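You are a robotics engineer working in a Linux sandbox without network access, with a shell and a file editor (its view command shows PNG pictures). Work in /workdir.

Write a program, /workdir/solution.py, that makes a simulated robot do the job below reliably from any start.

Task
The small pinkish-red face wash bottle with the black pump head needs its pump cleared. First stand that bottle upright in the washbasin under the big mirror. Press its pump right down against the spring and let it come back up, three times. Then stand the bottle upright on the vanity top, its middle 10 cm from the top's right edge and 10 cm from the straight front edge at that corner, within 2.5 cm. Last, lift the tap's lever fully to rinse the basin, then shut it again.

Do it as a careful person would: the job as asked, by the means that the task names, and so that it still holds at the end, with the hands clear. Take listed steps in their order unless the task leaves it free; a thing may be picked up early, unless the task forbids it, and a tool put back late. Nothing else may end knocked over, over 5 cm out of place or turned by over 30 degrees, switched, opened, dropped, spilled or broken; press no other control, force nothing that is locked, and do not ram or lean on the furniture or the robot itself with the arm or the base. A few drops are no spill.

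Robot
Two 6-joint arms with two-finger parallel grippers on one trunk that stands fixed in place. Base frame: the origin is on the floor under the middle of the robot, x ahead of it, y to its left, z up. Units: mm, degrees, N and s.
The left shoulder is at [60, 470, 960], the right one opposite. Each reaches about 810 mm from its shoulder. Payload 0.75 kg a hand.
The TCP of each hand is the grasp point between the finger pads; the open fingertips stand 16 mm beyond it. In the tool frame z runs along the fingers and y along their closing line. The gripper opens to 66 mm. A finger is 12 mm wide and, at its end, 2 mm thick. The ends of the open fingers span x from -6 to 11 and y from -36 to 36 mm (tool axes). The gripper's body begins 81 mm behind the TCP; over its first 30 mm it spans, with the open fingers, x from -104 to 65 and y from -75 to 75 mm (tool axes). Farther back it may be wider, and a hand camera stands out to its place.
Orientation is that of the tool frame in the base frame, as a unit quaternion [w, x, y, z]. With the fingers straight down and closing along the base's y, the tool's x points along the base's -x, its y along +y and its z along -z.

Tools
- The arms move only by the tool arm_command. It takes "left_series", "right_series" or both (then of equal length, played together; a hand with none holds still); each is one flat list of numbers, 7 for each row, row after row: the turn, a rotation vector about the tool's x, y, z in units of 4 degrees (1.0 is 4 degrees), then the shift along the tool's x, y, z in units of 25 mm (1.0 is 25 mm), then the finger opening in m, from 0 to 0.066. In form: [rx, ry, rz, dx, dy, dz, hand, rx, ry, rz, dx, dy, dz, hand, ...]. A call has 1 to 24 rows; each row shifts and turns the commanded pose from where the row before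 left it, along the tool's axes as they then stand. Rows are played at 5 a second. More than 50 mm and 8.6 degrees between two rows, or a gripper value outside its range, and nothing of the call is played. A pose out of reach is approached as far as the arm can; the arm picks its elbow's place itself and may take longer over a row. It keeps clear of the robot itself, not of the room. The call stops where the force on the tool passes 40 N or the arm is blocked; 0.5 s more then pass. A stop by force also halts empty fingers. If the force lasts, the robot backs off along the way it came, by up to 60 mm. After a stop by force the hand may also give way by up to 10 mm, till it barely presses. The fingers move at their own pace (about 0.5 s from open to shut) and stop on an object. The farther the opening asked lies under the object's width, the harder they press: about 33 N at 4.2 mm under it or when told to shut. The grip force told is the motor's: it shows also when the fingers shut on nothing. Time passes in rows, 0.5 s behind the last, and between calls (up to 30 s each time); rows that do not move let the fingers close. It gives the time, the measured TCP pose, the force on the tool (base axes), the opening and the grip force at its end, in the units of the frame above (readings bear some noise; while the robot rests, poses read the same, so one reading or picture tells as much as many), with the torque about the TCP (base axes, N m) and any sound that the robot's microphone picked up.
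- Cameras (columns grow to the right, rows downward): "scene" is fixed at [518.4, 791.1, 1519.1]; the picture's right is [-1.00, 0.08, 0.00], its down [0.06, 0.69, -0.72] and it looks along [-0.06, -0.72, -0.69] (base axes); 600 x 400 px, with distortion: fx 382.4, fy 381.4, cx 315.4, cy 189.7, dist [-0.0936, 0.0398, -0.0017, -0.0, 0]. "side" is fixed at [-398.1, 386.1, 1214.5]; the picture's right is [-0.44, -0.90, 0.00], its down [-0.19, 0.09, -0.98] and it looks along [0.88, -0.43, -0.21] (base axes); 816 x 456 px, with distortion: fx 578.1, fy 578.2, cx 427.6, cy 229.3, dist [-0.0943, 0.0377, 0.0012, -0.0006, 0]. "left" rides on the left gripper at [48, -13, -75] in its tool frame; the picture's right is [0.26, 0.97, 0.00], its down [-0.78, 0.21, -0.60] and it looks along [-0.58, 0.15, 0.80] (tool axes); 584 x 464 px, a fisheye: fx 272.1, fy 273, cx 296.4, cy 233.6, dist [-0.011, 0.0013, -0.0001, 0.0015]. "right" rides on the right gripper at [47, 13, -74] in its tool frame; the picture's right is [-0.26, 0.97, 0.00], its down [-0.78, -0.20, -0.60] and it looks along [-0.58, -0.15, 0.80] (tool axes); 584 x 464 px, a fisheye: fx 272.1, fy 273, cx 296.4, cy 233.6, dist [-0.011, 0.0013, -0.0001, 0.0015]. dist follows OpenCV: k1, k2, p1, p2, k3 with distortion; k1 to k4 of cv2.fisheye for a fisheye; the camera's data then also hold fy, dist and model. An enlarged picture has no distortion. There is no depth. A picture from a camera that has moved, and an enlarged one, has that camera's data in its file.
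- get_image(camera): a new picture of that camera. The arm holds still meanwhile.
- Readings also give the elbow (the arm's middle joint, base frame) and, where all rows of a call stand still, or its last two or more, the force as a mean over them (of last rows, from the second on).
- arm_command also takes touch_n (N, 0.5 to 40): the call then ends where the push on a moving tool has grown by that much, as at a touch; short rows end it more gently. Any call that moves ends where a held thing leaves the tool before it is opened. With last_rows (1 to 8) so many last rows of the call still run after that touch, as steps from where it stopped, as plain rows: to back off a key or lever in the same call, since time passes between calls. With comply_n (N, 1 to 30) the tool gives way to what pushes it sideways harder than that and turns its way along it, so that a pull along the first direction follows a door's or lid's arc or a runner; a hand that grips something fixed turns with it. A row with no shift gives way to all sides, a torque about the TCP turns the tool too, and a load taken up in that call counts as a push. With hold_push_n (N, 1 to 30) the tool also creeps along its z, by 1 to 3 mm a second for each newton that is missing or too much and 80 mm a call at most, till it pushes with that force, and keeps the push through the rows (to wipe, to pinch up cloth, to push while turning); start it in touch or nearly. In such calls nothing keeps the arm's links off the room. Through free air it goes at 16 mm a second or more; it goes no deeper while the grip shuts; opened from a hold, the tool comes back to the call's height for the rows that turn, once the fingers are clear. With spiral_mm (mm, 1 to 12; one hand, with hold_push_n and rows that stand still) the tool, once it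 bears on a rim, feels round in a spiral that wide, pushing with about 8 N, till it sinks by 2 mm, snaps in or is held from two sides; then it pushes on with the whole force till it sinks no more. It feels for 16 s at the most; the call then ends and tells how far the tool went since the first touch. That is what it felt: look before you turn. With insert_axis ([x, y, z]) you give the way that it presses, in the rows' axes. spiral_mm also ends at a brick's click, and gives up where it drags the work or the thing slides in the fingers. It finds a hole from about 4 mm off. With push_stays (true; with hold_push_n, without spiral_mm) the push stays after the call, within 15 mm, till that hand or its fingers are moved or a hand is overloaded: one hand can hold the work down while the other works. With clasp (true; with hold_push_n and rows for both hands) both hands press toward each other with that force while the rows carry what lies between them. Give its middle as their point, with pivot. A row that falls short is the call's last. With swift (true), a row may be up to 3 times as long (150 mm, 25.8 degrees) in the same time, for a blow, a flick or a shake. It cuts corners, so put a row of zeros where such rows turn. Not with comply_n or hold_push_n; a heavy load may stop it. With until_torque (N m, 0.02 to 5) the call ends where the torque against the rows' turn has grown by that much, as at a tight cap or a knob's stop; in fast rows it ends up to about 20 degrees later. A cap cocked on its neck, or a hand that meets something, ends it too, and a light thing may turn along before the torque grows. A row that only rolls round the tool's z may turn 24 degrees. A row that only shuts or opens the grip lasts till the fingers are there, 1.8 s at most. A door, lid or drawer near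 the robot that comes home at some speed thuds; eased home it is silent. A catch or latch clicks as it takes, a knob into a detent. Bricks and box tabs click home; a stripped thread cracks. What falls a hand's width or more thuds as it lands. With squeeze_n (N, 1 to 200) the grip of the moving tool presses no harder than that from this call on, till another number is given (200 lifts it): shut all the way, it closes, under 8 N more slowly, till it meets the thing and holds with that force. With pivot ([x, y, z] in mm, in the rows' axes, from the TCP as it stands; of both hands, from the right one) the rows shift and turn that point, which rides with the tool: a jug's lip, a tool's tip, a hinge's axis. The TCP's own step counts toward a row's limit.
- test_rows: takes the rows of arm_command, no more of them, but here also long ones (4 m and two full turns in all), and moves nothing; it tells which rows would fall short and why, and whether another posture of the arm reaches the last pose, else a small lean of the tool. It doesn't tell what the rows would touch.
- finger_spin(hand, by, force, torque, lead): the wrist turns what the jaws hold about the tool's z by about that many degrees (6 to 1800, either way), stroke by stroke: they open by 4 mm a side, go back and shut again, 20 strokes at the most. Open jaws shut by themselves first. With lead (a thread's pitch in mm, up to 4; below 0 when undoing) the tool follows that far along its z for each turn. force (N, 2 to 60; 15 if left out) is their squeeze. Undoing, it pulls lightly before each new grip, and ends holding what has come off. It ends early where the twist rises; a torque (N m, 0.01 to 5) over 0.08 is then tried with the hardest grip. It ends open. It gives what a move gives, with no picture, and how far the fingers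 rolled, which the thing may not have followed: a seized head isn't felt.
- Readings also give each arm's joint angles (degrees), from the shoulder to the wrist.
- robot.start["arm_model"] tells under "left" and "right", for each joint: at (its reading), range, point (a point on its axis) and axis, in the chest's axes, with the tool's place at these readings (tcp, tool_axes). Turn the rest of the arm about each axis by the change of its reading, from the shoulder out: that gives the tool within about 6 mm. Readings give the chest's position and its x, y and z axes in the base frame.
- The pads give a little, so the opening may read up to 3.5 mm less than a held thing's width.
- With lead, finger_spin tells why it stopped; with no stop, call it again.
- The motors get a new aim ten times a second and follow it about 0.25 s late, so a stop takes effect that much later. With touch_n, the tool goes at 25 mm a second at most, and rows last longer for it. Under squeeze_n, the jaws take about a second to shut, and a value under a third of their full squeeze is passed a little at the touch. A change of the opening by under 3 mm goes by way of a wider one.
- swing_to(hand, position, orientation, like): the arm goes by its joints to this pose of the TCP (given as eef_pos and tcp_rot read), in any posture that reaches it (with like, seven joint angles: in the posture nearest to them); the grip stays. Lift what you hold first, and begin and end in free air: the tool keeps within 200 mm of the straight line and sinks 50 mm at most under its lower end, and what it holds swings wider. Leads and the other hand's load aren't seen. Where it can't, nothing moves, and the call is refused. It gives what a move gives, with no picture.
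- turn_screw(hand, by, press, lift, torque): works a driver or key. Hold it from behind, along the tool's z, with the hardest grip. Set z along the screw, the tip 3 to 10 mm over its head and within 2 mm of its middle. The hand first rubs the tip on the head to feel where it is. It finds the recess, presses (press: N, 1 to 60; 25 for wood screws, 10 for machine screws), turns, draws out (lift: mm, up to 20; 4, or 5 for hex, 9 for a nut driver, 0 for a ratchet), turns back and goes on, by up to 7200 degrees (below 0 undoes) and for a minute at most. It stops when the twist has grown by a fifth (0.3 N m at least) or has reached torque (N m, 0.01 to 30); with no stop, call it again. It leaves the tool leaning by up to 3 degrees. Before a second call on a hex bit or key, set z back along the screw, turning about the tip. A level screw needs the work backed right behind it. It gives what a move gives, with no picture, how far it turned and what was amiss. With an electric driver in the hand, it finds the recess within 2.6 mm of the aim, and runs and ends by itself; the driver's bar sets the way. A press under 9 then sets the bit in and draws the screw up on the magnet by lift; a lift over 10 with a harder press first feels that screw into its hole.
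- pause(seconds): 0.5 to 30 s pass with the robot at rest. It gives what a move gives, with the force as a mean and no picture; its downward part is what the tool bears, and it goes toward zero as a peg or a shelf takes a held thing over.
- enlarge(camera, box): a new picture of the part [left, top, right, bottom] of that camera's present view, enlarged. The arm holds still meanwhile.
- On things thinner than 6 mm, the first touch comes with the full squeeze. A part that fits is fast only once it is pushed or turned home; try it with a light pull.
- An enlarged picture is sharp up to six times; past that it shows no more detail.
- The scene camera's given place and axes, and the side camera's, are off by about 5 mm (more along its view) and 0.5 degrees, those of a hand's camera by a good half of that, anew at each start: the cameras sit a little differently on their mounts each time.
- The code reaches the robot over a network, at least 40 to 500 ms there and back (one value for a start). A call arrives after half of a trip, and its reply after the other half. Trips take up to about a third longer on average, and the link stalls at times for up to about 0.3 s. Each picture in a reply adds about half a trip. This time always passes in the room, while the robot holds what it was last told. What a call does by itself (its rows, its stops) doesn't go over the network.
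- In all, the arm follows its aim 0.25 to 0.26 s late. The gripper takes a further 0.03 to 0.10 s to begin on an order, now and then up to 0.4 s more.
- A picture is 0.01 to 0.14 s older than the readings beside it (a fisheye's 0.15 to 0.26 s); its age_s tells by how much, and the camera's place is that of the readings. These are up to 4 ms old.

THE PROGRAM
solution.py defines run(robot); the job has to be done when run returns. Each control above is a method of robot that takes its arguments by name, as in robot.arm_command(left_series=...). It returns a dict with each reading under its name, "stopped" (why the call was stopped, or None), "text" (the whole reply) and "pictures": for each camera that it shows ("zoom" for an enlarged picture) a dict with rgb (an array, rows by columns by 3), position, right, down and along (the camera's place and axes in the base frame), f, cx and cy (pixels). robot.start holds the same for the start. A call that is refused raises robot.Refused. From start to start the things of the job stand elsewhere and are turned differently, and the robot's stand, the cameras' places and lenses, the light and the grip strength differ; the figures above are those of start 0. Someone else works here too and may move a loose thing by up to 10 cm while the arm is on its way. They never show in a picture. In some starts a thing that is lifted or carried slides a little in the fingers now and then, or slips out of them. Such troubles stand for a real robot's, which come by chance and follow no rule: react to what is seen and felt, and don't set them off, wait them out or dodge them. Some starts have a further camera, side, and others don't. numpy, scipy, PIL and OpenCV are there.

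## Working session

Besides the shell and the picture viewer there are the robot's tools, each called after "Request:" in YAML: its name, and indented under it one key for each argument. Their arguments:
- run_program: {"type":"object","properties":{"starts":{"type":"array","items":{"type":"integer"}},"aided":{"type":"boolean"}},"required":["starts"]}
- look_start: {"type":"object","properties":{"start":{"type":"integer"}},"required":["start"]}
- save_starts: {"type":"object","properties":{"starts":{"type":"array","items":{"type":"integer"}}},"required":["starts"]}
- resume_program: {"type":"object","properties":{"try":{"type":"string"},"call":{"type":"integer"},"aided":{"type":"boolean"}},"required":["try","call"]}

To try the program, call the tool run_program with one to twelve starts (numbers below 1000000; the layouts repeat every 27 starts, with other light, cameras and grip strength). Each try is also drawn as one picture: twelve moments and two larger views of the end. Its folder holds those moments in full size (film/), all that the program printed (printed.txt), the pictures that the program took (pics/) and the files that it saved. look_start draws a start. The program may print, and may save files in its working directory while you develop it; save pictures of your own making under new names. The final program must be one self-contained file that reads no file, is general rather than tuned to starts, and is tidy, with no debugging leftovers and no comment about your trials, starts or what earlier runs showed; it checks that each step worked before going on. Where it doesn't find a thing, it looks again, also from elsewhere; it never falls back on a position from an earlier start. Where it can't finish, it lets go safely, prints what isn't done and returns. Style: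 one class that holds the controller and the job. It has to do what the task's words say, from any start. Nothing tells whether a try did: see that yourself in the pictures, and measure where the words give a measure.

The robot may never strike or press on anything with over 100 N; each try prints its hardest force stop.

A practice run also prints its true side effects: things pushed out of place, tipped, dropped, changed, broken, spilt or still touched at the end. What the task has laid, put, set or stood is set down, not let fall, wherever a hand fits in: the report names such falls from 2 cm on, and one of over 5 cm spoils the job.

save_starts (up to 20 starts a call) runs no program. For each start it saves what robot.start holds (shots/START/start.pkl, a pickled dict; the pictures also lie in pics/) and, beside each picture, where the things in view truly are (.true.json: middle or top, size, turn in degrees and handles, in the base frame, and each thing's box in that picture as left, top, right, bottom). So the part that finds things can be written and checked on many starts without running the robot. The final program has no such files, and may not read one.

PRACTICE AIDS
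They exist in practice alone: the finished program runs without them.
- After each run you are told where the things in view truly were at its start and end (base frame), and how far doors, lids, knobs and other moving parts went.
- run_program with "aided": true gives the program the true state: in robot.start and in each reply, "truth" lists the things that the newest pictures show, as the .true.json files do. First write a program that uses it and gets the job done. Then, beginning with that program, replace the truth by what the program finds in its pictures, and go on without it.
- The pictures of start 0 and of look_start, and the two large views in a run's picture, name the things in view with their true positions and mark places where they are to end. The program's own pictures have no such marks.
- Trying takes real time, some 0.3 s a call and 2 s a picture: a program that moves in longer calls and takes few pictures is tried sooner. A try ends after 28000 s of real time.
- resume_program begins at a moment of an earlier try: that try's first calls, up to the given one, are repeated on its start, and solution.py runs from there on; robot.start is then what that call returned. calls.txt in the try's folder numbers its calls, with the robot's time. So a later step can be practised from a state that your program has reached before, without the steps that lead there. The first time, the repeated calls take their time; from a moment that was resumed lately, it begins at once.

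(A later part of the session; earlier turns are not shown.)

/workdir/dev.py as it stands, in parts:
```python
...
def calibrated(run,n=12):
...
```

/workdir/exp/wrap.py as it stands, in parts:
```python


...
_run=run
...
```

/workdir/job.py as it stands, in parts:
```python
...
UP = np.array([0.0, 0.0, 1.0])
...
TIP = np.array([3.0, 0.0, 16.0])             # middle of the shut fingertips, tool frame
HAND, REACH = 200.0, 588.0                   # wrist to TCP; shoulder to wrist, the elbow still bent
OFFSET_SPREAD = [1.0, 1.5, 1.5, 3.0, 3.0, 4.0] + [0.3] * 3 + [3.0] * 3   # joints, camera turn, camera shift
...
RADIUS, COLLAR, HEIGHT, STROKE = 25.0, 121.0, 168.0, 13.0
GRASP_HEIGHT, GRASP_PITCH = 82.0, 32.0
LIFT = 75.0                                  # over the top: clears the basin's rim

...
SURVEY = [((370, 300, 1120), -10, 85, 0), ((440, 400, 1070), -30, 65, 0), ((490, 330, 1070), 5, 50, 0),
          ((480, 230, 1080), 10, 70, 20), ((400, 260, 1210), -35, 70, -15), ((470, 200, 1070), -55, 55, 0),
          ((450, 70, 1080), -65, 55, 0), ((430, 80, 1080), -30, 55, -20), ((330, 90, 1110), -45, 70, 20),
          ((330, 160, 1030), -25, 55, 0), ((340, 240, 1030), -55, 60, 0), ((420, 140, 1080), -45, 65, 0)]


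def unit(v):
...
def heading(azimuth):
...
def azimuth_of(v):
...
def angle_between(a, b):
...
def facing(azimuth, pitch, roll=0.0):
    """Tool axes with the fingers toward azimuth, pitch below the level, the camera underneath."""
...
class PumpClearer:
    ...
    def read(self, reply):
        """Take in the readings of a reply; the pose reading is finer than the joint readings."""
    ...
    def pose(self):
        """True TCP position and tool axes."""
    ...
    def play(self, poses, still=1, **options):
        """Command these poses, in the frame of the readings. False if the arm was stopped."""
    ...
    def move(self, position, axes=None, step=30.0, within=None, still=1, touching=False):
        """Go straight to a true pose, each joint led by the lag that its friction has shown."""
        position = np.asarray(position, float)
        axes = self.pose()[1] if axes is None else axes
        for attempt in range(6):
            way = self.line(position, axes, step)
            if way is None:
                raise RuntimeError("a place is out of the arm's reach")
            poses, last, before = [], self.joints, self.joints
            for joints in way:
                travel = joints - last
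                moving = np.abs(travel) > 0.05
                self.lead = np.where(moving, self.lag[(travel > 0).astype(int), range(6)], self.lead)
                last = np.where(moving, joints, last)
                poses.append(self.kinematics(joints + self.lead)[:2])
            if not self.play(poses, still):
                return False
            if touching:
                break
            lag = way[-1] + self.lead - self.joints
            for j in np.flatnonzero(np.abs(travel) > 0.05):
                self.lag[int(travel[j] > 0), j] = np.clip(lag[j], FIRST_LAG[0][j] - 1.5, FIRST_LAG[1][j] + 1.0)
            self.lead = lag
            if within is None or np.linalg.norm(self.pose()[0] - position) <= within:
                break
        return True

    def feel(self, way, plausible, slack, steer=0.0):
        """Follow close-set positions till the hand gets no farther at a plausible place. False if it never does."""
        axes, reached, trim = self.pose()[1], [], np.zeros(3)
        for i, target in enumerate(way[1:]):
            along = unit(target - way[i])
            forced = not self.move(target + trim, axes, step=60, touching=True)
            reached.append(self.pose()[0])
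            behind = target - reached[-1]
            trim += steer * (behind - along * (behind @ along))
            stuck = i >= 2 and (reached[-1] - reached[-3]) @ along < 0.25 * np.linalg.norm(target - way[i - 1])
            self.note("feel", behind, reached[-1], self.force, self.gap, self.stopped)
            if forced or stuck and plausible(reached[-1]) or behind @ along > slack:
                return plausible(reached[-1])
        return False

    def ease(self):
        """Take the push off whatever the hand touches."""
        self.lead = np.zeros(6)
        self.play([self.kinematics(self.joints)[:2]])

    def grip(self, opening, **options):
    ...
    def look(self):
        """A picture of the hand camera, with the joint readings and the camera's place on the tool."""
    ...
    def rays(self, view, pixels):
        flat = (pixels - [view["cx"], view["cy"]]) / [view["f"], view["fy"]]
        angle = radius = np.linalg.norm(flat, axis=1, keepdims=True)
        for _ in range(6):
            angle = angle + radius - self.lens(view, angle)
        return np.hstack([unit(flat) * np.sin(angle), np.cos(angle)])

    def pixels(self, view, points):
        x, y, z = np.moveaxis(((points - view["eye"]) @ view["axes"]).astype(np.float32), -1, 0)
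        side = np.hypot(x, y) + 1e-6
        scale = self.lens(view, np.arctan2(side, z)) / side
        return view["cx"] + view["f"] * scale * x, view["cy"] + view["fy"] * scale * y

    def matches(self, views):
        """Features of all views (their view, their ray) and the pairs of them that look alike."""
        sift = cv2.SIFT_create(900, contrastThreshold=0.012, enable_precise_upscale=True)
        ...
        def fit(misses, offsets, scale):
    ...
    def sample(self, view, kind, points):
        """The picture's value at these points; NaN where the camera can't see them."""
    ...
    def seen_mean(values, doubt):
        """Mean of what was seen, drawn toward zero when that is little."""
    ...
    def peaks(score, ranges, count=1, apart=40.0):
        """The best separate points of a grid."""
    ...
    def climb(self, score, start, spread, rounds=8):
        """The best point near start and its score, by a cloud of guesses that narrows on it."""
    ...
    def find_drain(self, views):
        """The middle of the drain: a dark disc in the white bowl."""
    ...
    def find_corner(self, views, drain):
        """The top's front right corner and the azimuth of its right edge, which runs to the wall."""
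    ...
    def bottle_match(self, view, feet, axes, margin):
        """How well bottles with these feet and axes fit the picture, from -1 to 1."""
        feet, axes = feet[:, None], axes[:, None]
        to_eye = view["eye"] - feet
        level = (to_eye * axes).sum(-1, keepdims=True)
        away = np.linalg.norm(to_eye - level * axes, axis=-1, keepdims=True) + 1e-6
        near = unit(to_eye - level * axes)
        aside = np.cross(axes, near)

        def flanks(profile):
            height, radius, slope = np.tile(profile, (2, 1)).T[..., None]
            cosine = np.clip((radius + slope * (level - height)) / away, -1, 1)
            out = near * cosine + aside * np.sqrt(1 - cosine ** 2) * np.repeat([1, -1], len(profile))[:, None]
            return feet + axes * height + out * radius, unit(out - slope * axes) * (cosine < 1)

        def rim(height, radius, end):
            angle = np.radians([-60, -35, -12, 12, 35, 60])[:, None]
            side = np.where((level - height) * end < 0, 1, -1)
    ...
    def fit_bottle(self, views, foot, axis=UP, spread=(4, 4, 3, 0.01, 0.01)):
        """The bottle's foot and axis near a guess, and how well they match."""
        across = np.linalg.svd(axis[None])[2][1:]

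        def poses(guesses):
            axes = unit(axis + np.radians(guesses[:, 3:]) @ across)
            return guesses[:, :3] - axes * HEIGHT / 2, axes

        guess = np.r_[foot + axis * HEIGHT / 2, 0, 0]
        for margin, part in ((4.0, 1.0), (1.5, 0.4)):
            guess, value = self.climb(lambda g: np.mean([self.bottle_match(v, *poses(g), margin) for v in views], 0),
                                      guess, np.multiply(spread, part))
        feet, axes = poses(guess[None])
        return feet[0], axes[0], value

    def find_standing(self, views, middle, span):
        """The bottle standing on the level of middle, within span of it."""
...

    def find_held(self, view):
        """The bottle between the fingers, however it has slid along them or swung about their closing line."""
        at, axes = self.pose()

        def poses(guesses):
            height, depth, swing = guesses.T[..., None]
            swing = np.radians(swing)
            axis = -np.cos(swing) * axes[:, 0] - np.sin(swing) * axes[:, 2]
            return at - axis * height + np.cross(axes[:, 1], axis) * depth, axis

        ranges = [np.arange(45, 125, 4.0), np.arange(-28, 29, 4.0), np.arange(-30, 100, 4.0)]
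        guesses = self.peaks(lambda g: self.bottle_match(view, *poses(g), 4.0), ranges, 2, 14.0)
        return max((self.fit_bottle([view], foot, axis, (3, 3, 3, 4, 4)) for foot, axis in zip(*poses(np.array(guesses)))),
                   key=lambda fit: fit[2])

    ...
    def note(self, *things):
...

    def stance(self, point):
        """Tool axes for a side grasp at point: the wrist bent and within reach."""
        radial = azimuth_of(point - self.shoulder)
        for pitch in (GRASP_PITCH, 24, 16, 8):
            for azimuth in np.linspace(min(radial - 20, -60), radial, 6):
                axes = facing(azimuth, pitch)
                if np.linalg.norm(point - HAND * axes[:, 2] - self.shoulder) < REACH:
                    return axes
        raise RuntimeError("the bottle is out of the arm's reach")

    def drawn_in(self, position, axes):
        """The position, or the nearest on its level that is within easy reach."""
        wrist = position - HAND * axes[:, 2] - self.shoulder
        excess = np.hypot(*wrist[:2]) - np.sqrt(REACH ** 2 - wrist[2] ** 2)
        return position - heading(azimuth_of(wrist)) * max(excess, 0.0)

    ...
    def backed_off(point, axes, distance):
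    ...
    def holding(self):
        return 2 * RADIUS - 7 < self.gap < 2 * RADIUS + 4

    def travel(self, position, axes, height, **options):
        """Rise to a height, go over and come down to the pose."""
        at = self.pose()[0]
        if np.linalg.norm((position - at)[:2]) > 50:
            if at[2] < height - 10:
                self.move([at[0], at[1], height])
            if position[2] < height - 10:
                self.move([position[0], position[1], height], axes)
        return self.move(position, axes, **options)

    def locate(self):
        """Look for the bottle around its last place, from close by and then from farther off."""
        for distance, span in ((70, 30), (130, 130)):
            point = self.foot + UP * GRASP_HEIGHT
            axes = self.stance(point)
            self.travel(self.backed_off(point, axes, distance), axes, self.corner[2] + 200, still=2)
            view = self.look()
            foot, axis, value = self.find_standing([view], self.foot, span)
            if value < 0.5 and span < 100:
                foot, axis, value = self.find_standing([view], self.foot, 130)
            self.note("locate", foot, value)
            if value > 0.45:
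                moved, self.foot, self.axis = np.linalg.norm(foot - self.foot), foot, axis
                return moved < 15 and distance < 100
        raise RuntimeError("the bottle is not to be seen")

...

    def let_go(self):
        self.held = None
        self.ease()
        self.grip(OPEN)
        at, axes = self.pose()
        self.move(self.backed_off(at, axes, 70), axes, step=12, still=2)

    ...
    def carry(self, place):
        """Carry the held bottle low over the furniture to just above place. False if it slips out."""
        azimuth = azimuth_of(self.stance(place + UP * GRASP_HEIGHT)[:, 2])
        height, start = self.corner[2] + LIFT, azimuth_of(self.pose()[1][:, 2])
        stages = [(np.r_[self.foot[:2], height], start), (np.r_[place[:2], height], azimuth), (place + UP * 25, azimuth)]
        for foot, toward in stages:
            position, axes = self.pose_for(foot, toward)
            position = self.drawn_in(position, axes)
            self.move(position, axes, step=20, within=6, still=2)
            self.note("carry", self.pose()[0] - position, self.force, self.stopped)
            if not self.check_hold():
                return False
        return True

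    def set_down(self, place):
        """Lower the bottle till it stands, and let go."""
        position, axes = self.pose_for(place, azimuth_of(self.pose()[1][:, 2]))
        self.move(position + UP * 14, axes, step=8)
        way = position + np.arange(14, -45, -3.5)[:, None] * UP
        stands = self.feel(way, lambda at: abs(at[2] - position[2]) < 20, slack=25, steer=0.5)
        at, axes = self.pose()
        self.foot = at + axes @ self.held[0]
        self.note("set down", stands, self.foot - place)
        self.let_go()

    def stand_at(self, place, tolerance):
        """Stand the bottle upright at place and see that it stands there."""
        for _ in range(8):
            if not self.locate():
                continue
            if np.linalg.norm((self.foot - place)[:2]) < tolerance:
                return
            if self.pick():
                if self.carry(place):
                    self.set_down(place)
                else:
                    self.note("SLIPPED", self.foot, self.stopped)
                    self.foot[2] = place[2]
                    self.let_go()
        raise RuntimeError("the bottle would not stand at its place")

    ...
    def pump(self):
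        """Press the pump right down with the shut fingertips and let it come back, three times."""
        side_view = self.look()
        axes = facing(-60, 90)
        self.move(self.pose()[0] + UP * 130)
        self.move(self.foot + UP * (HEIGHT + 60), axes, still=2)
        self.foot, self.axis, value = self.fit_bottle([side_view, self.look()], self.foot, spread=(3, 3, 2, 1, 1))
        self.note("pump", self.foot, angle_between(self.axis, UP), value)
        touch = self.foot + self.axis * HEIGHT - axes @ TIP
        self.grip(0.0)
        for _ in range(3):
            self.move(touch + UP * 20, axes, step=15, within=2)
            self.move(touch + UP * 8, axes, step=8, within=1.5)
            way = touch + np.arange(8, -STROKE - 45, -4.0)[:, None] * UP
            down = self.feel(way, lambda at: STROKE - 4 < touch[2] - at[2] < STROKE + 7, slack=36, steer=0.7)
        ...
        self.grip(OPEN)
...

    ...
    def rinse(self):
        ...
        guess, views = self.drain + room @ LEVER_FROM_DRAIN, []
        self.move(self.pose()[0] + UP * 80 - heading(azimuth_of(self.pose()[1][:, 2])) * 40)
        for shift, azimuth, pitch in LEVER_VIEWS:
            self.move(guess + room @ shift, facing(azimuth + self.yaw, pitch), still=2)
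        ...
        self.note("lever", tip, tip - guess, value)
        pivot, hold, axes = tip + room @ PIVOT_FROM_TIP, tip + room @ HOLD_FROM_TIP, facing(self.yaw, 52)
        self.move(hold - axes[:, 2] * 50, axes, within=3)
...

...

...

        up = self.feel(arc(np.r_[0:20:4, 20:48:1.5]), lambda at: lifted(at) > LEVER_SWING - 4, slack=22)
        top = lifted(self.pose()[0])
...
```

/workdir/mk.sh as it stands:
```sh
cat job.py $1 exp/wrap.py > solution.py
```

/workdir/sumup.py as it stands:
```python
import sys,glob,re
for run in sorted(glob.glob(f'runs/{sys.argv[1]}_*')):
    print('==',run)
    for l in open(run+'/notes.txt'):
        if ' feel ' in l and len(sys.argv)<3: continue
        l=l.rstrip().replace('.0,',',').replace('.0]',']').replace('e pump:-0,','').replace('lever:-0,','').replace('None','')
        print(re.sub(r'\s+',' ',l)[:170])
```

View /workdir/v/a.png

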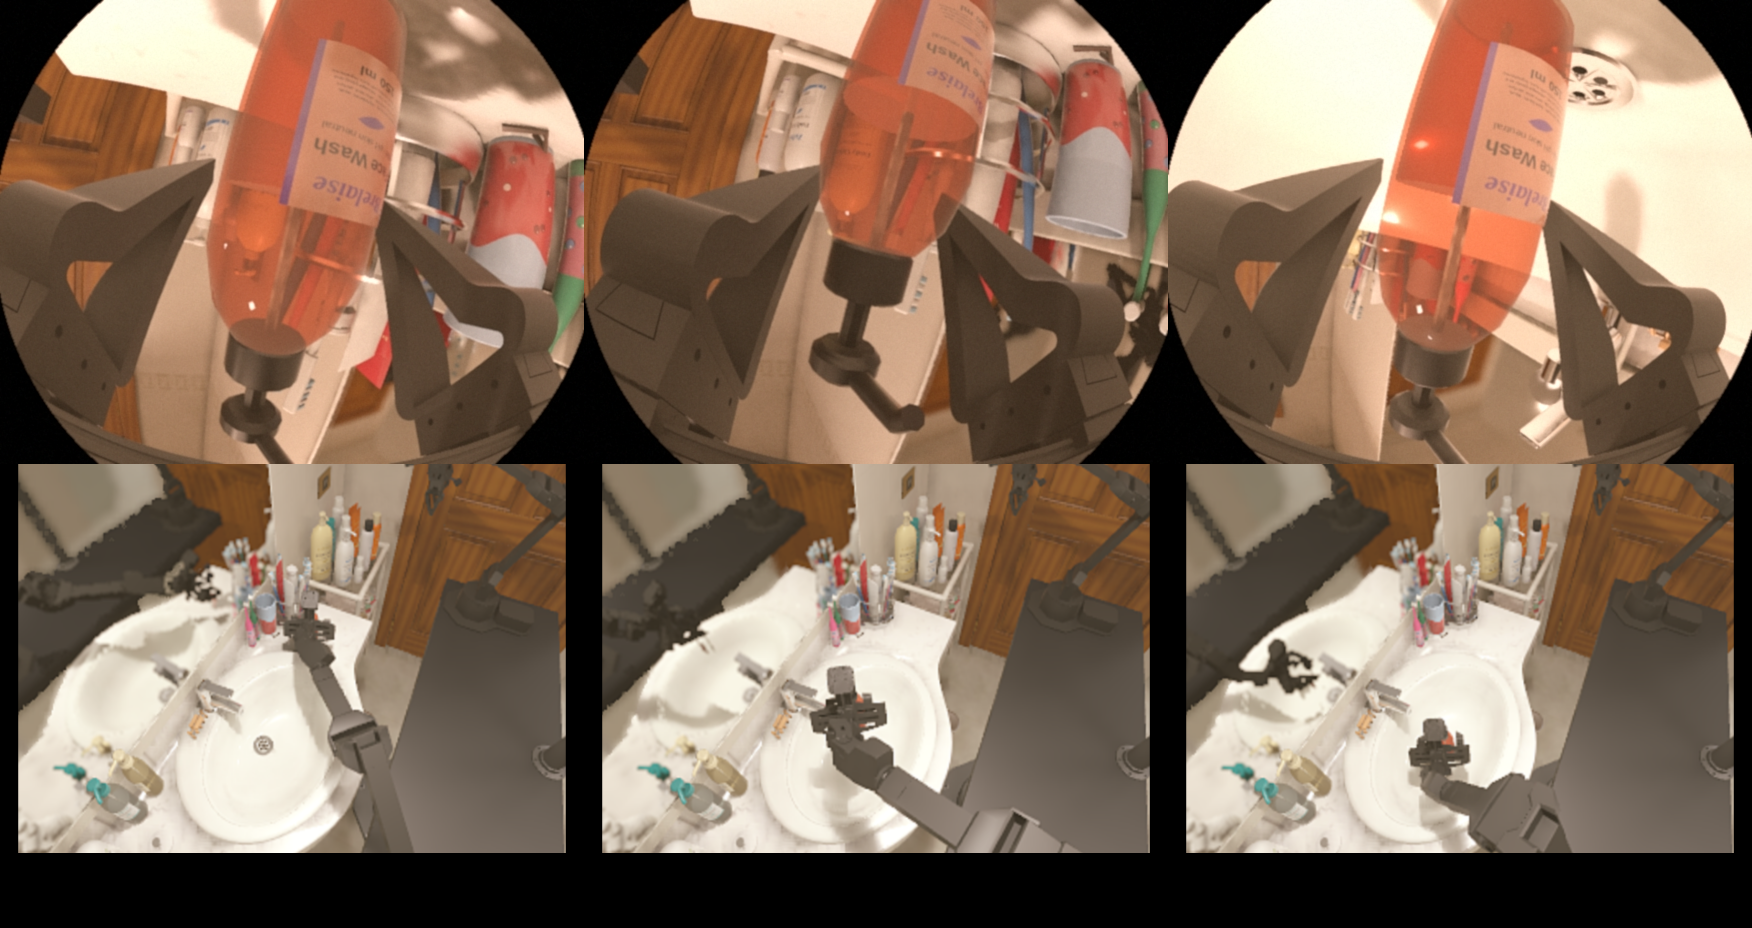

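```bash
cd /workdir && for s in 1 5; do sed -n '/lever held/,/lever up/p' runs/008_start$s/notes.txt | sed 's/| bottle.*lever/ L/' | cut -c1-120; done; sed -n '/lever up/,/lever down/p' runs/008_start5/notes.txt | sed 's/| bottle.*lever/ L/' | cut -c1-120; python3 sumup.py 008 | grep " carry " | cut -c1-70 | head -40
```

```text
128 lever held 25.5 [ 0.3 -1.  -1.4]   L:0.0,
129 feel [2.4 0.2 4.7] [626.7 315.3 965. ] [-20.6   7.1  -5.3] 25.5 None   L:0.7,
130 feel [3.  0.3 5.6] [629.1 315.4 970. ] [-21.4   7.2  -5. ] 25.5 None   L:4.4,
131 feel [ 3.3 -0.   4.9] [632.2 315.8 976.3] [-23.    7.3  -4.5] 25.5 None   L:9.1,
132 feel [2.9 0.1 3.7] [636.3 315.7 982.9] [-23.7   6.2  -4.2] 25.5 None   L:14.0,
133 feel [2.7 0.3 3. ] [640.7 315.6 988.7] [-23.5   7.4  -5.4] 25.5 None   L:19.0,
134 feel [ 2.4 -0.   2.5] [642.6 316.  991. ] [-21.9   7.8  -1.8] 25.5 None   L:21.0,
135 feel [ 2.2 -0.1  2.5] [644.4 316.1 992.8] [-23.4   7.4  -4.5] 25.5 None   L:22.8,
136 feel [2.2 0.  2.5] [646.2 316.  994.5] [-24.7   7.6  -3.2] 25.5 None   L:24.2,
137 feel [ 2.9 -0.1  3.2] [647.3 316.2 995.5] [-22.8   7.   -5.6] 25.5 None   L:25.3,
138 feel [2.6 0.1 2.9] [649.4 316.  997.5] [-24.2   5.9  -4.8] 25.5 None   L:27.2,
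139 feel [3.5 0.  3.8] [650.4 316.2 998.2] [-28.5   8.3  -5.2] 25.5 None   L:28.0,
140 feel [5.2 0.1 5.3] [650.5 316.2 998.3] [-32.8   8.9  -5.4] 25.5 None   L:28.0,
   !! 141 stopped in row 2 (left hand): the force on the tool passed its limit at 40 N (the readings are from after the 
141 feel [ 7.  -0.   6.9] [650.7 316.3 998.2] [1.8 0.  3.8] 25.5 stopped in row 2 (left hand): the force on the tool pas
141 lever up True 25.99   L:28.0,
137 lever held 25.7 [-0.2 -0.4  1.9]   L:0.1,
138 feel [0.7 0.4 2.3] [674.3 290.1 959.8] [-25.8   9.3  -5.1] 25.7 None   L:2.7,
139 feel [1.2 0.4 3. ] [677.1 290.1 965. ] [-29.3   9.5  -5.2] 25.7 None   L:6.6,
140 feel [1.1 0.6 2.4] [680.8 290.  971.2] [-28.9   8.9  -6.6] 25.7 None   L:11.3,
141 feel [0.8 0.6 1.7] [685.1 290.  977.2] [-29.3  10.   -5.6] 25.7 None   L:16.3,
142 feel [-0.1  0.5  0.9] [690.3 290.1 983.1] [-30.5   9.8  -6.6] 25.7 None   L:21.5,
143 feel [-2.1  0.4 -0.9] [694.  290.2 986.7] [-30.4   9.6  -6.3] 25.7 None   L:24.9,
144 feel [-0.4  0.6  0.3] [694.1 290.  987.3] [-17.3   5.4 -11.7] 25.7 None   L:25.4,
145 feel [0.3 0.5 1.4] [695.2 290.1 987.9] [-28.2   9.3  -5.1] 25.7 None   L:26.0,
146 feel [-0.   0.9  1.2] [697.4 289.7 989.8] [-32.7   9.9  -6.9] 25.7 None   L:28.0,
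147 feel [1.8 0.9 2.7] [697.5 289.7 989.9] [-37.4  12.1  -7.8] 25.7 None   L:28.0,
   !! 148 stopped in row 2 (left hand): the force on the tool passed its limit at 40 N (the readings are from after the 
148 feel [3.7 0.8 4.3] [697.5 289.8 989.9] [-15.    4.7  -4.2] 25.7 stopped in row 2 (left hand): the force on the tool 
148 lever up True 25.61   L:28.0,
148 lever up True 25.61   L:28.0,
151 feel [-1.7  0.6 -0.9] [693.8 290.  986.8] [ 36.  -11.5   1.7] 25.7 None   L:24.9,
152 feel [-1.   0.3 -0.7] [688.6 290.3 981.7] [ 35.  -11.4   1.5] 25.7 None   L:20.3,
153 feel [-1.9  0.4 -2.3] [685.3 290.1 978.1] [ 33.3 -10.8   1.5] 25.7 None   L:16.9,
154 feel [-1.7  0.1 -3.1] [681.4 290.4 973.3] [ 32.1 -11.4   0.6] 25.7 None   L:12.9,
155 feel [-2.4  0.2 -4.3] [678.7 290.4 968.8] [ 32.2 -10.3  -0.5] 25.7 None   L:9.5,
156 feel [-2.4  0.  -5. ] [677.5 290.5 967.2] [31.8 -9.3  0.5] 25.7 None   L:8.0,
157 feel [-3.1  0.  -6.4] [677.2 290.5 966.4] [30.4 -9.1  1.3] 25.7 None   L:7.5,
158 feel [-2.7  0.1 -6. ] [675.7 290.4 963.8] [31.4 -8.8  1.4] 25.7 None   L:5.6,
159 feel [-1.5  0.1 -2.9] [673.5 290.4 958.4] [ 6.3 -1.7  6. ] 25.7 None   L:1.6,
160 feel [-1.4  0.1 -3.1] [672.4 290.4 956.2] [13.2 -4.7  4.9] 25.7 None   L:0.1,
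161 feel [-2.4  0.1 -5.1] [672.6 290.4 955.9] [18.2 -7.1  8.7] 25.7 None   L:-0.0,
162 feel [-3.2  0.1 -7.4] [672.6 290.5 955.8] [15.6 -5.2  9.7] 25.7 None   L:-0.0,
162 lever down True -0.06   L:-0.0,
33 carry [-0.2 0.5 -0.2] [ 2.5 -3.9 -8.8] | bottle:[534, -34, 971],0 
36 carry [-0.9 0.7 0.6] [ 1. -1.7 2.5] | bottle:[484, 297, 972],1 
38 carry [ 0.6 -1.9 0.9] [-6.2 1.4 4.2] | bottle:[485, 292, 817],2 
102 carry [-2.5 0.4 -2.4] [ -0.7 -1.8 -10.5] | bottle:[490, 291, 971],
104 carry [ 1.5 0.6 -2.3] [-18.1 17.7 -2.7] | bottle:[478, -108, 967],
106 carry [ 1.1 1.1 -0.5] [-16.8 18.1 0.4] | bottle:[478, -111, 921],1
35 carry [ 0.9 0.4 -3.1] [ 2.1 -2.5 -9.6] | bottle:[531, 15, 965],1 
38 carry [-2. 0.7 -2.9] [-6.2 0.7 0.4] | bottle:[479, 351, 965],1 
40 carry [ 1.4 -0.4 -0.5] [-8.5 0.8 4.5] | bottle:[485, 345, 814],2 
111 carry [-3. 1.5 -2.8] [ 1.3 -0.9 -10.8] | bottle:[483, 346, 965],1 
113 carry [2.7 2. 0.4] [-14. 13.8 -1.6] | bottle:[478, -58, 971],2 
115 carry [ 0.5 -1.1 -2.1] [ 2. -0.9 3.5] | bottle:[476, -59, 919],2 
34 carry [ 0.2 0.1 -4.4] [ 22.2 -21. -3.8] | bottle:[534, -83, 939],4 
37 carry [-5. 2. -1.4] [ 0. -0.8 2.6] | bottle:[479, 249, 971],1 
39 carry [-1.8 -1.8 -3.4] [0.6 1.7 3.9] | bottle:[482, 244, 814],4 
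110 carry [-1.5 -0.1 -1.5] [ 3. -2. -9.] stopped in row 12 (left hand)
33 carry [0.6 0.5 0.9] [ 3.8 -3.4 -8. ] | bottle:[534, 2, 972],0 
36 carry [ 0.3 0.8 -1.4] [ 0.5 -0.1 2.7] | bottle:[484, 348, 969],1 
38 carry [ 0.3 -2.5 2.8] [-10.7 0.6 4.8] | bottle:[484, 344, 818],1 
105 carry [-1.3 0.6 -0.9] [ 0.7 -0.7 -11.2] | bottle:[486, 347, 970],0
107 carry [ 2.2 1.5 -5.2] [-16.2 15.4 -2.3] | bottle:[477, -58, 966],2
109 carry [2.2 0.2 0.1] [ 3.1 -1.7 3.9] | bottle:[477, -58, 920],0 
33 carry [ 0.9 -0.3 -2.4] [ 4.5 -4.2 -8.8] | bottle:[577, -37, 969],1 
37 carry [-1.7 1. -4.4] [-14.7 1.5 -1.3] | bottle:[530, 297, 960],2 
39 carry [ 2.6 -2.1 0.8] [-11.9 3.1 4.8] | bottle:[536, 293, 817],0 
111 carry [ 0.7 0.7 -1.2] [ 2.5 -1.2 -10.3] | bottle:[534, 296, 966],2
113 carry [ 2.1 1.5 -5.2] [-21.7 21.4 -4.8] | bottle:[512, -88, 964],1
115 carry [3.2 2.9 1.5] [0.8 0.2 3.9] | bottle:[520, -94, 924],1 
35 carry [ 0.2 -1.1 1.3] [ 0.9 -2.4 -9.9] | bottle:[532, 30, 970],1 
38 carry [-1.5 0.4 -1.5] [-8.6 -2.4 -0.3] | bottle:[481, 345, 968],1 
40 carry [ 0.7 -1.6 0.5] [-10. 1.3 4.2] | bottle:[484, 343, 814],1 
```

```bash
cd /workdir && cat > t10.py <<'E'
from dev import *
import os
PumpClearer.note=lambda *a:None
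def data(runs):
    out=[]
    for run in runs:
        j,views,L=calibrated(run)
        for v in views[12:]:
            k=v['call']-1
            while 'left_finger_gap' not in L[k][2]: k-=1
            T=v['truth']
            if 40<L[k][2]['left_finger_gap']<52 and 'face wash bottle pump' in T:
                c=np.array(T['face wash bottle']['centre']); h=np.array(T['face wash bottle pump']['handles'][0])
                out.append((run,j,v,unit(h-c)))
    return out
if __name__=='__main__':
    D=data(sorted(glob.glob('runs/00[78]_*'))); E=[]
    t=time.time()
    for run,j,v,ta in D:
        j.joints=v['joints']; at,ax=j.pose(); f,a,val=j.find_held(v)
        e=np.degrees(np.cross(ta,a))@ax
        E.append([e[1],np.hypot(e[0],e[2]),val])
    E=np.array(E); print(E[:,0]); print(E[:,1]); print(E[:,2]*100); print(np.sqrt((E**2).mean(0)),(time.time()-t)/len(D))
E
python3 t10.py
```

```text
[ 0.2 -1.2 -1.6 -0.6 -0.  -0.   0.6 -9.4 -9.9 -0.2 -1.9  2.7 -1.5 -1.2 -0.7 -0.4  2.5 -3.4 -1.4 -0.5 -0.  -0.9 -3.1  1.  -0.7  2.2  1.9  2.6 -0.3 -0.4  0.6 -0.   0.3 -0.4  1.  -1.   1.2  0.1  0.2]
[0.6 0.5 2.4 0.8 1.  0.6 0.1 4.8 4.8 0.1 0.7 1.9 0.8 0.2 0.5 1.  0.5 1.5 0.6 0.6 0.2 1.3 0.9 0.5 0.6 0.2 0.5 0.8 1.2 0.6 1.1 0.2 0.5 0.7 0.2 0.2 0.5 0.3 0.6]
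[63.  59.4 59.  59.3 62.6 62.  59.  51.  56.  62.6 59.8 55.3 59.2 63.2 62.1 63.3 63.3 63.  60.  60.7 58.5 64.5 60.9 57.8 56.8 57.  52.7 56.6 57.4 57.9 59.8 55.9 53.6 55.2 59.7 57.  61.9 54.7 52.3]
[2.6 1.4 0.6] 0.5280958016713461
```

```bash
cd /workdir && cat > t11.py <<'E'
from t10 import *
import job
D=data(sorted(glob.glob('runs/00[78]_*')))
def mk(stages,rounds):
    def fit_bottle(self, views, foot, axis=UP, spread=(4, 4, 3, 0.01, 0.01)):
        across = np.linalg.svd(axis[None])[2][1:]
        def poses(guesses):
            axes = unit(axis + np.radians(guesses[:, 3:]) @ across)
            return guesses[:, :3] - axes * HEIGHT / 2, axes
        guess = np.r_[foot + axis * HEIGHT / 2, 0, 0]
        for margin, part in stages:
            guess, value = self.climb(lambda g: np.mean([self.bottle_match(v, *poses(g), margin) for v in views], 0), guess, np.multiply(spread, part),rounds)
        feet, axes = poses(guess[None])
        return feet[0], axes[0], value
    return fit_bottle
for stages,rounds in [(((4,1),(1.5,.7)),14),(((3,1),(1.5,.7),(0.7,.4)),8),(((3,1),(1.5,1),(0.7,.5)),14),(((2,1),(0.8,.7)),14)]:
    PumpClearer.fit_bottle=mk(stages,rounds); E=[]; t=time.time()
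    for run,j,v,ta in D:
        j.joints=v['joints']; at,ax=j.pose(); f,a,val=j.find_held(v)
        e=np.degrees(np.cross(ta,a))@ax
        E.append([e[1],np.hypot(e[0],e[2]),val])
    E=np.array(E); print(stages,rounds,E[:,0]); print(np.median(np.abs(E),0)*100,(time.time()-t)/len(D))
E
python3 t11.py
```

```text
((4, 1), (1.5, 0.7)) 14 [  0.1  -1.3  -1.5   3.1  -0.1   0.7   0.7 -15.  -10.1  -0.1   2.6  -1.6   2.7  -1.1  -0.5  -0.3   2.5  -3.4  -1.4  -0.5   0.1  -1.1  -3.3   0.9  -0.7   2.1  -6.6   2.5  -0.4  -0.4   0.8  -0.    0.1
  -0.5   0.9  -1.1   1.2   0.2   0.2]
[94.8 59.8 59.4] 0.872219293545454
((3, 1), (1.5, 0.7), (0.7, 0.4)) 8 [ 0.5  0.4  0.8  0.5  0.   0.2  0.2 -9.7 -9.1 -0.3 -0.9 -2.1 -0.5 -0.9 -0.5  0.1  2.4 -0.1 -0.7  0.2 -0.5  0.5  1.   1.1 -0.6  3.  -0.6 -0.6 -0.6 -0.5  0.8  0.3  0.3 -0.1  0.4  0.3  0.5  0.7 -0. ]
[53.  27.  50.7] 0.7841332570100442
((3, 1), (1.5, 1), (0.7, 0.5)) 14 [ 0.5  0.5  0.8  0.6  0.1  0.3  0.2  0.  -9.  -0.3 -1.  -2.1  2.7 -0.9 -0.5  0.1 -0.3 -0.1 -0.6  0.1 -0.4  0.5  1.1  1.1 -0.6  3.  -0.7 -0.6 -0.6 -0.5  0.8  0.3  0.3 -0.1  0.4  0.3  0.5  0.6 -0. ]
[49.6 26.8 50.7] 1.1621426191085424
((2, 1), (0.8, 0.7)) 14 [  0.5   0.6   0.8   0.7   0.    0.3   0.3 -10.   -9.2  -0.2  -1.1  -2.1  -0.5  -0.8  -0.4   0.1  -0.2  -0.1  -0.7   0.1  -0.5   0.2   1.3 -11.5  -0.7  -0.2  -0.6  -0.6  -0.7  -0.4   0.8   0.3   0.3
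  -0.1   0.4   0.3   0.5   0.6   0.1]
[51.3 31.7 52.5] 0.8741852442423502
```

```bash
cd /workdir && python3 - <<'E'
s=open('job.py').read()
def rep(a,b,n=1):
    global s
    assert a in s, a
    s=s.replace(a,b,n)
def between(a,b,new):
    global s
    i=s.index(a); k=s.index(b,i); s=s[:i]+new+s[k:]
rep('''        aside = np.cross(axes, near)
''','''        aside = np.cross(axes, near)
        margin = np.maximum(margin, 2 * np.linalg.norm(to_eye - axes * HEIGHT / 2, axis=-1, keepdims=True) / view["f"])
''')
rep("for margin, part in ((4.0, 1.0), (1.5, 0.4)):","for margin, part in ((3.5, 1.0), (1.5, 0.7), (0.7, 0.4)):")
rep("GRASP_HEIGHT, GRASP_PITCH = 82.0, 32.0","GRASP_HEIGHT, GRASP_SHORT, GRASP_PITCH = 70.0, 3.0, 30.0   # TCP over the foot and short of the axis")
rep("LIFT = 75.0  ","LIFT = 70.0  ")
rep("HAND, REACH = 200.0, 588.0                   # wrist to TCP; shoulder to wrist, the elbow still bent","HAND = 200.0                                 # wrist to TCP\nEASY_REACH, REACH = 570.0, 592.0             # shoulder to wrist")
rep("np.sqrt(REACH ** 2 - wrist[2] ** 2)","np.sqrt(EASY_REACH ** 2 - wrist[2] ** 2)")
rep('''            if not self.play(poses, still):
                return False
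''','''            if not self.play(poses, still):
                if touching or attempt > 1 or self.held and not self.holding():
                    return False
                continue
''')
between("    def feel(","    def ease(",'''    def feel(self, way, plausible, slack, steer=0.0):
        """Follow close-set positions till the hand gets no farther. True if that is at a plausible place."""
        axes, reached, trim, stops = self.pose()[1], [], np.zeros(3), 0
        for i, target in enumerate(way[1:]):
            along = unit(target - way[i])
            forced = not self.move(target + trim, axes, step=60, touching=True)
            reached.append(self.pose()[0])
            behind = target - reached[-1]
            trim += steer * (behind - along * (behind @ along))
            stuck = i >= 3 and (reached[-1] - reached[-4]) @ along < 0.2 * np.linalg.norm(target - way[i - 2])
            stops += forced
            self.note("feel", behind, reached[-1], self.force, self.gap, self.stopped)
            if (forced or stuck) and plausible(reached[-1]) or stops > 2 or behind @ along > slack:
                return plausible(reached[-1])
        return False

''')
rep('''    def find_held(''','''    def find_anyhow(self, views):
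        """The bottle anywhere on the top or in the basin, standing or not."""
        ball = np.vstack([np.eye(3), -np.eye(3)]) * 13

        def redness(points):
            return self.seen_mean(np.hstack([self.sample(v, "red", points[:, None] + ball) for v in views]), 6)

        ranges = [np.arange(-60, 340, 10.0) + self.corner[0], np.arange(self.corner[1], self.drain[1] + 300, 10.0),
                  np.arange(self.drain[2] + 20, self.corner[2] + 70, 10.0)]
        axes = np.array([UP] + [heading(azimuth) * np.cos(rise) + UP * np.sin(rise)
                                for azimuth in np.arange(0, 360, 12.0) for rise in np.radians([-15, 0, 15, 35, 60])])
        axes, heights = np.repeat(axes, 7, 0), np.tile(np.arange(20, 90, 10.0), len(axes))[:, None]
        fits = []
        for middle in self.peaks(redness, ranges, 5):
            best = np.argmax(sum(self.bottle_match(v, middle - axes * heights, axes, 8.0) for v in views))
            fits.append(self.fit_bottle(views, middle - axes[best] * heights[best], axes[best], (7, 7, 7, 6, 6)))
        return max(fits, key=lambda fit: fit[2])

    def find_held(''')
between("    def stance(","    def drawn_in(",'''    def stance(self, foot):
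        """The pose for a side grasp of a bottle standing there: the wrist bent and within reach."""
        radial = azimuth_of(foot - self.shoulder)
        choices = [(azimuth, GRASP_PITCH, EASY_REACH) for azimuth in np.linspace(min(radial - 20, -60), radial, 6)]
        for azimuth, pitch, reach in choices + [(radial, pitch, REACH) for pitch in (GRASP_PITCH, 24, 18, 12)]:
            point, axes = foot + UP * GRASP_HEIGHT - heading(azimuth) * GRASP_SHORT, facing(azimuth, pitch)
            if np.linalg.norm(point - HAND * axes[:, 2] - self.shoulder) < reach:
                return point, axes
        raise RuntimeError("the bottle is out of the arm's reach")

''')
between("    def travel(","    def let_go(",'''    def rise(self):
        """Take the empty hand up clear of everything, from wherever it is."""
        at, axes = self.pose()
        if at[2] < self.corner[2] + 190:
            self.move(self.drawn_in(np.r_[at[:2], self.corner[2] + 200], axes))

    def search(self):
        """Look over the basin and the top from high up for the bottle."""
        views = []
        self.rise()
        for i in SEARCH:
            self.move(SURVEY[i][0], facing(*SURVEY[i][1:]), step=40, still=2)
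            views.append(self.look())
        self.foot, self.axis, value = self.find_anyhow(views)
        self.note("search", self.foot, self.axis, value)
        if value < 0.3:
            raise RuntimeError("the bottle is not to be seen")

    def sight(self, distance):
        """Look at the standing bottle from so far off its grasp. How far it is from where it was; None if unseen."""
        point, axes = self.stance(self.foot)
        position = self.backed_off(point, axes, distance)
        if np.linalg.norm((position - self.pose()[0])[:2]) > 110:
            self.rise()
            self.move(np.r_[position[:2], max(position[2], self.corner[2] + 200)], axes)
        self.move(position, axes, step=20, within=4, still=2)
        view = self.look()
        for span in (22, 130):
            foot, _, value = self.find_standing([view], self.foot, span)
            self.note("sight", distance, foot, value)
            if value > 0.42:
                moved, self.foot, self.axis = np.linalg.norm(foot - self.foot), foot, UP
                return moved
        return None

    def locate(self):
        """Bring the open hand before the standing bottle, following it if it has moved or fallen."""
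        for _ in range(6):
            if self.foot is None:
                self.search()
            if angle_between(self.axis, UP) > 20:
                raise RuntimeError("the bottle lies")
            near = np.linalg.norm(self.pose()[0] - self.foot - UP * GRASP_HEIGHT) < 120
            for distance in (60,) if near else (130, 60):
                moved = self.sight(distance)
                if moved is None:
                    self.foot = None
                    break
            else:
                if moved < 15:
                    return
        raise RuntimeError("the bottle is not to be seen")

    def pick(self):
        """Grasp the standing bottle from the side. False if it isn't there to be grasped."""
        point, axes = self.stance(self.foot)
        self.move(self.backed_off(point, axes, 45), axes, step=15, within=3)
        arrived = self.move(point, axes, step=10, within=3, still=2)
        foot, axis, value = self.fit_bottle([self.look()], self.foot)
        self.note("at bottle", arrived, self.pose()[0] - point, foot - self.foot, value)
        if arrived and value > 0.3 and np.linalg.norm(foot - self.foot) < 12:
            self.grip(0.0)
            self.note("gripped", self.gap)
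            if self.holding():
                at, axes = self.pose()
                self.held = axes.T @ (self.foot - at), axes.T @ UP
                return True
        self.let_go()
        return False

''')
rep("self.move(self.backed_off(at, axes, 70), axes, step=12, still=2)","self.move(self.backed_off(at, axes, 60), axes, step=12, still=2)")
rep("return 2 * RADIUS - 7 < self.gap < 2 * RADIUS + 4","return 20 < self.gap < 2 * RADIUS + 4")
rep("        if value > 0.45:\n            self.foot, self.axis = foot, axis\n            self.held","        if value > 0.3:\n            self.foot, self.axis = foot, axis\n            self.held")
rep("azimuth_of(self.stance(place + UP * GRASP_HEIGHT)[:, 2])","azimuth_of(self.stance(place)[1][:, 2])")
rep("np.arange(14, -45, -3.5)","np.arange(14, -45, -2.5)")
between("        for _ in range(8):\n            if not self.locate()","        raise RuntimeError(\"the bottle would not",'''        for _ in range(6):
            self.locate()
            if np.linalg.norm((self.foot - place)[:2]) < tolerance:
                return
            if self.pick():
                if self.carry(place):
                    self.set_down(place)
                else:
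                    self.note("SLIPPED", self.foot, self.stopped)
                    self.let_go()
                    self.foot = None
''')
rep("np.arange(8, -STROKE - 45, -4.0)","np.arange(8, -STROKE - 45, -3.5)")
rep('''        point = self.foot + UP * GRASP_HEIGHT
        axes = self.stance(point)
        self.move(self.backed_off(point, axes, 70) + UP * 110, axes)
''','''        point, axes = self.stance(self.foot)
        self.move(self.backed_off(point, axes, 130) + UP * 50, axes)
''')
rep("facing(self.yaw, 52)","facing(self.yaw, 40)")
rep("LEVER_SWING - 4","LEVER_SWING - 6")
rep("        self.move(self.pose()[0] + UP * 80 - heading(azimuth_of(self.pose()[1][:, 2])) * 40)\n","        self.rise()\n")
rep("        self.move(self.pose()[0] + UP * 130)\n","        self.rise()\n")
rep("((420, 140, 1080), -45, 65, 0)]\n","((420, 140, 1080), -45, 65, 0)]\nSEARCH = [11, 6, 8, 3, 1, 0]                 # those that show the top and the basin\n")
open('job.py','w').write(s)
E
cat > t12.py <<'E'
from dev import *
PumpClearer.note=lambda *a:None
import job
for run in sorted(glob.glob('runs/008_*')):
    j,views,L=calibrated(run); j.drain,_=j.find_drain(views[:12]); j.corner,j.yaw,_=j.find_corner(views[:12],j.drain)
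    t=time.time(); f,a,val=j.find_anyhow([views[i] for i in job.SEARCH]); t=time.time()-t
    f2,a2,v2=j.find_standing(views[5:12], j.corner + [170, 190, 0], 170)
    print(run,f,angle_between(a,UP).round(1),round(val,2),round(t,1),f2,round(v2,2),[round(j.find_standing([views[i]],f2,22)[2],2) for i in (12,13)])
E
python3 t12.py
```

```text
runs/008_start1 [552.5 -19.2 841.2] 1.4 0.43 6.4 [553.9 -21.2 835.7] 0.62 [np.float64(0.63), np.float64(0.52)]
runs/008_start2 [521.6   6.3 829.5] 0.7 0.41 7.7 [522.3   6.3 827.3] 0.59 [np.float64(0.64), np.float64(0.52)]
runs/008_start3 [ 529.  -101.3  824. ] 3.4 0.45 6.5 [ 531.7 -105.5  823.8] 0.53 [np.float64(0.62), np.float64(0.49)]
runs/008_start4 [536.5   7.  833.2] 1.2 0.41 7.3 [536.6   6.4 830.8] 0.58 [np.float64(0.58), np.float64(0.46)]
runs/008_start5 [584.2 -45.9 822.7] 0.8 0.34 7.5 [583.5 -46.6 822.5] 0.55 [np.float64(0.58), np.float64(0.48)]
runs/008_start6 [529.   33.1 830.3] 0.8 0.41 6.6 [530.3  33.3 827.4] 0.52 [np.float64(0.64), np.float64(0.53)]
```

```bash
cd /workdir && ./mk.sh && cat > brief.py <<'E'
"""one compact block per run"""
import sys,glob,re,pickle,numpy as np
for run in sorted(glob.glob(f'runs/{sys.argv[1]}_*'),key=lambda r:int(r.split('start')[1])):
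    out=[]
    for l in open(run+'/notes.txt'):
        a,_,t=l.partition('|'); w=a.replace('[',' ').replace(']',' ').split()
        tilt=re.search(r'\],(\d+)',t); tilt=tilt and tilt.group(1)
        if len(w)<2: continue
        if w[0]=='!!': out.append('STOP%s:%s'%(w[1],'force' if 'force on' in l else 'left' if 'left the tool' in l else l[20:90]))
        elif w[1]=='hold': out.append('h%.0f/%s/%s'%(np.linalg.norm([float(x) for x in w[2:5]]),w[-1],w[-3][:3]))
        elif w[1]=='gripped': out.append('G'+w[2])
        elif w[1]=='sight': out.append('s%s'%w[-1][1:] if float(w[-1])>0.42 else 'S?%s'%w[-1])
        elif w[1]=='at': out.append('a%s'%w[-1][1:])
        elif w[1]=='set': out.append('set%s(%s,t%s)'%(w[3][0],w[6],tilt))
        elif w[1]=='pressed': out.append('P%s%s'%(w[2][0],w[5]))
        elif w[1]=='lever' and w[2] in('up','down'): out.append(w[2]+w[3][0]+w[4])
        elif w[1]=='lever' and w[2]=='after': out.append('after'+w[5])
        elif w[1] in('SLIPPED','search') or w[1].isupper(): out.append(re.sub(r'\s+',' ',a)[:70]+re.sub(r'\s+',' ',t)[:36])
        elif 'Error' in w[0]: out.append(l.strip())
    print(run[5:],' '.join(out))
E
```

```text
(no output)
```

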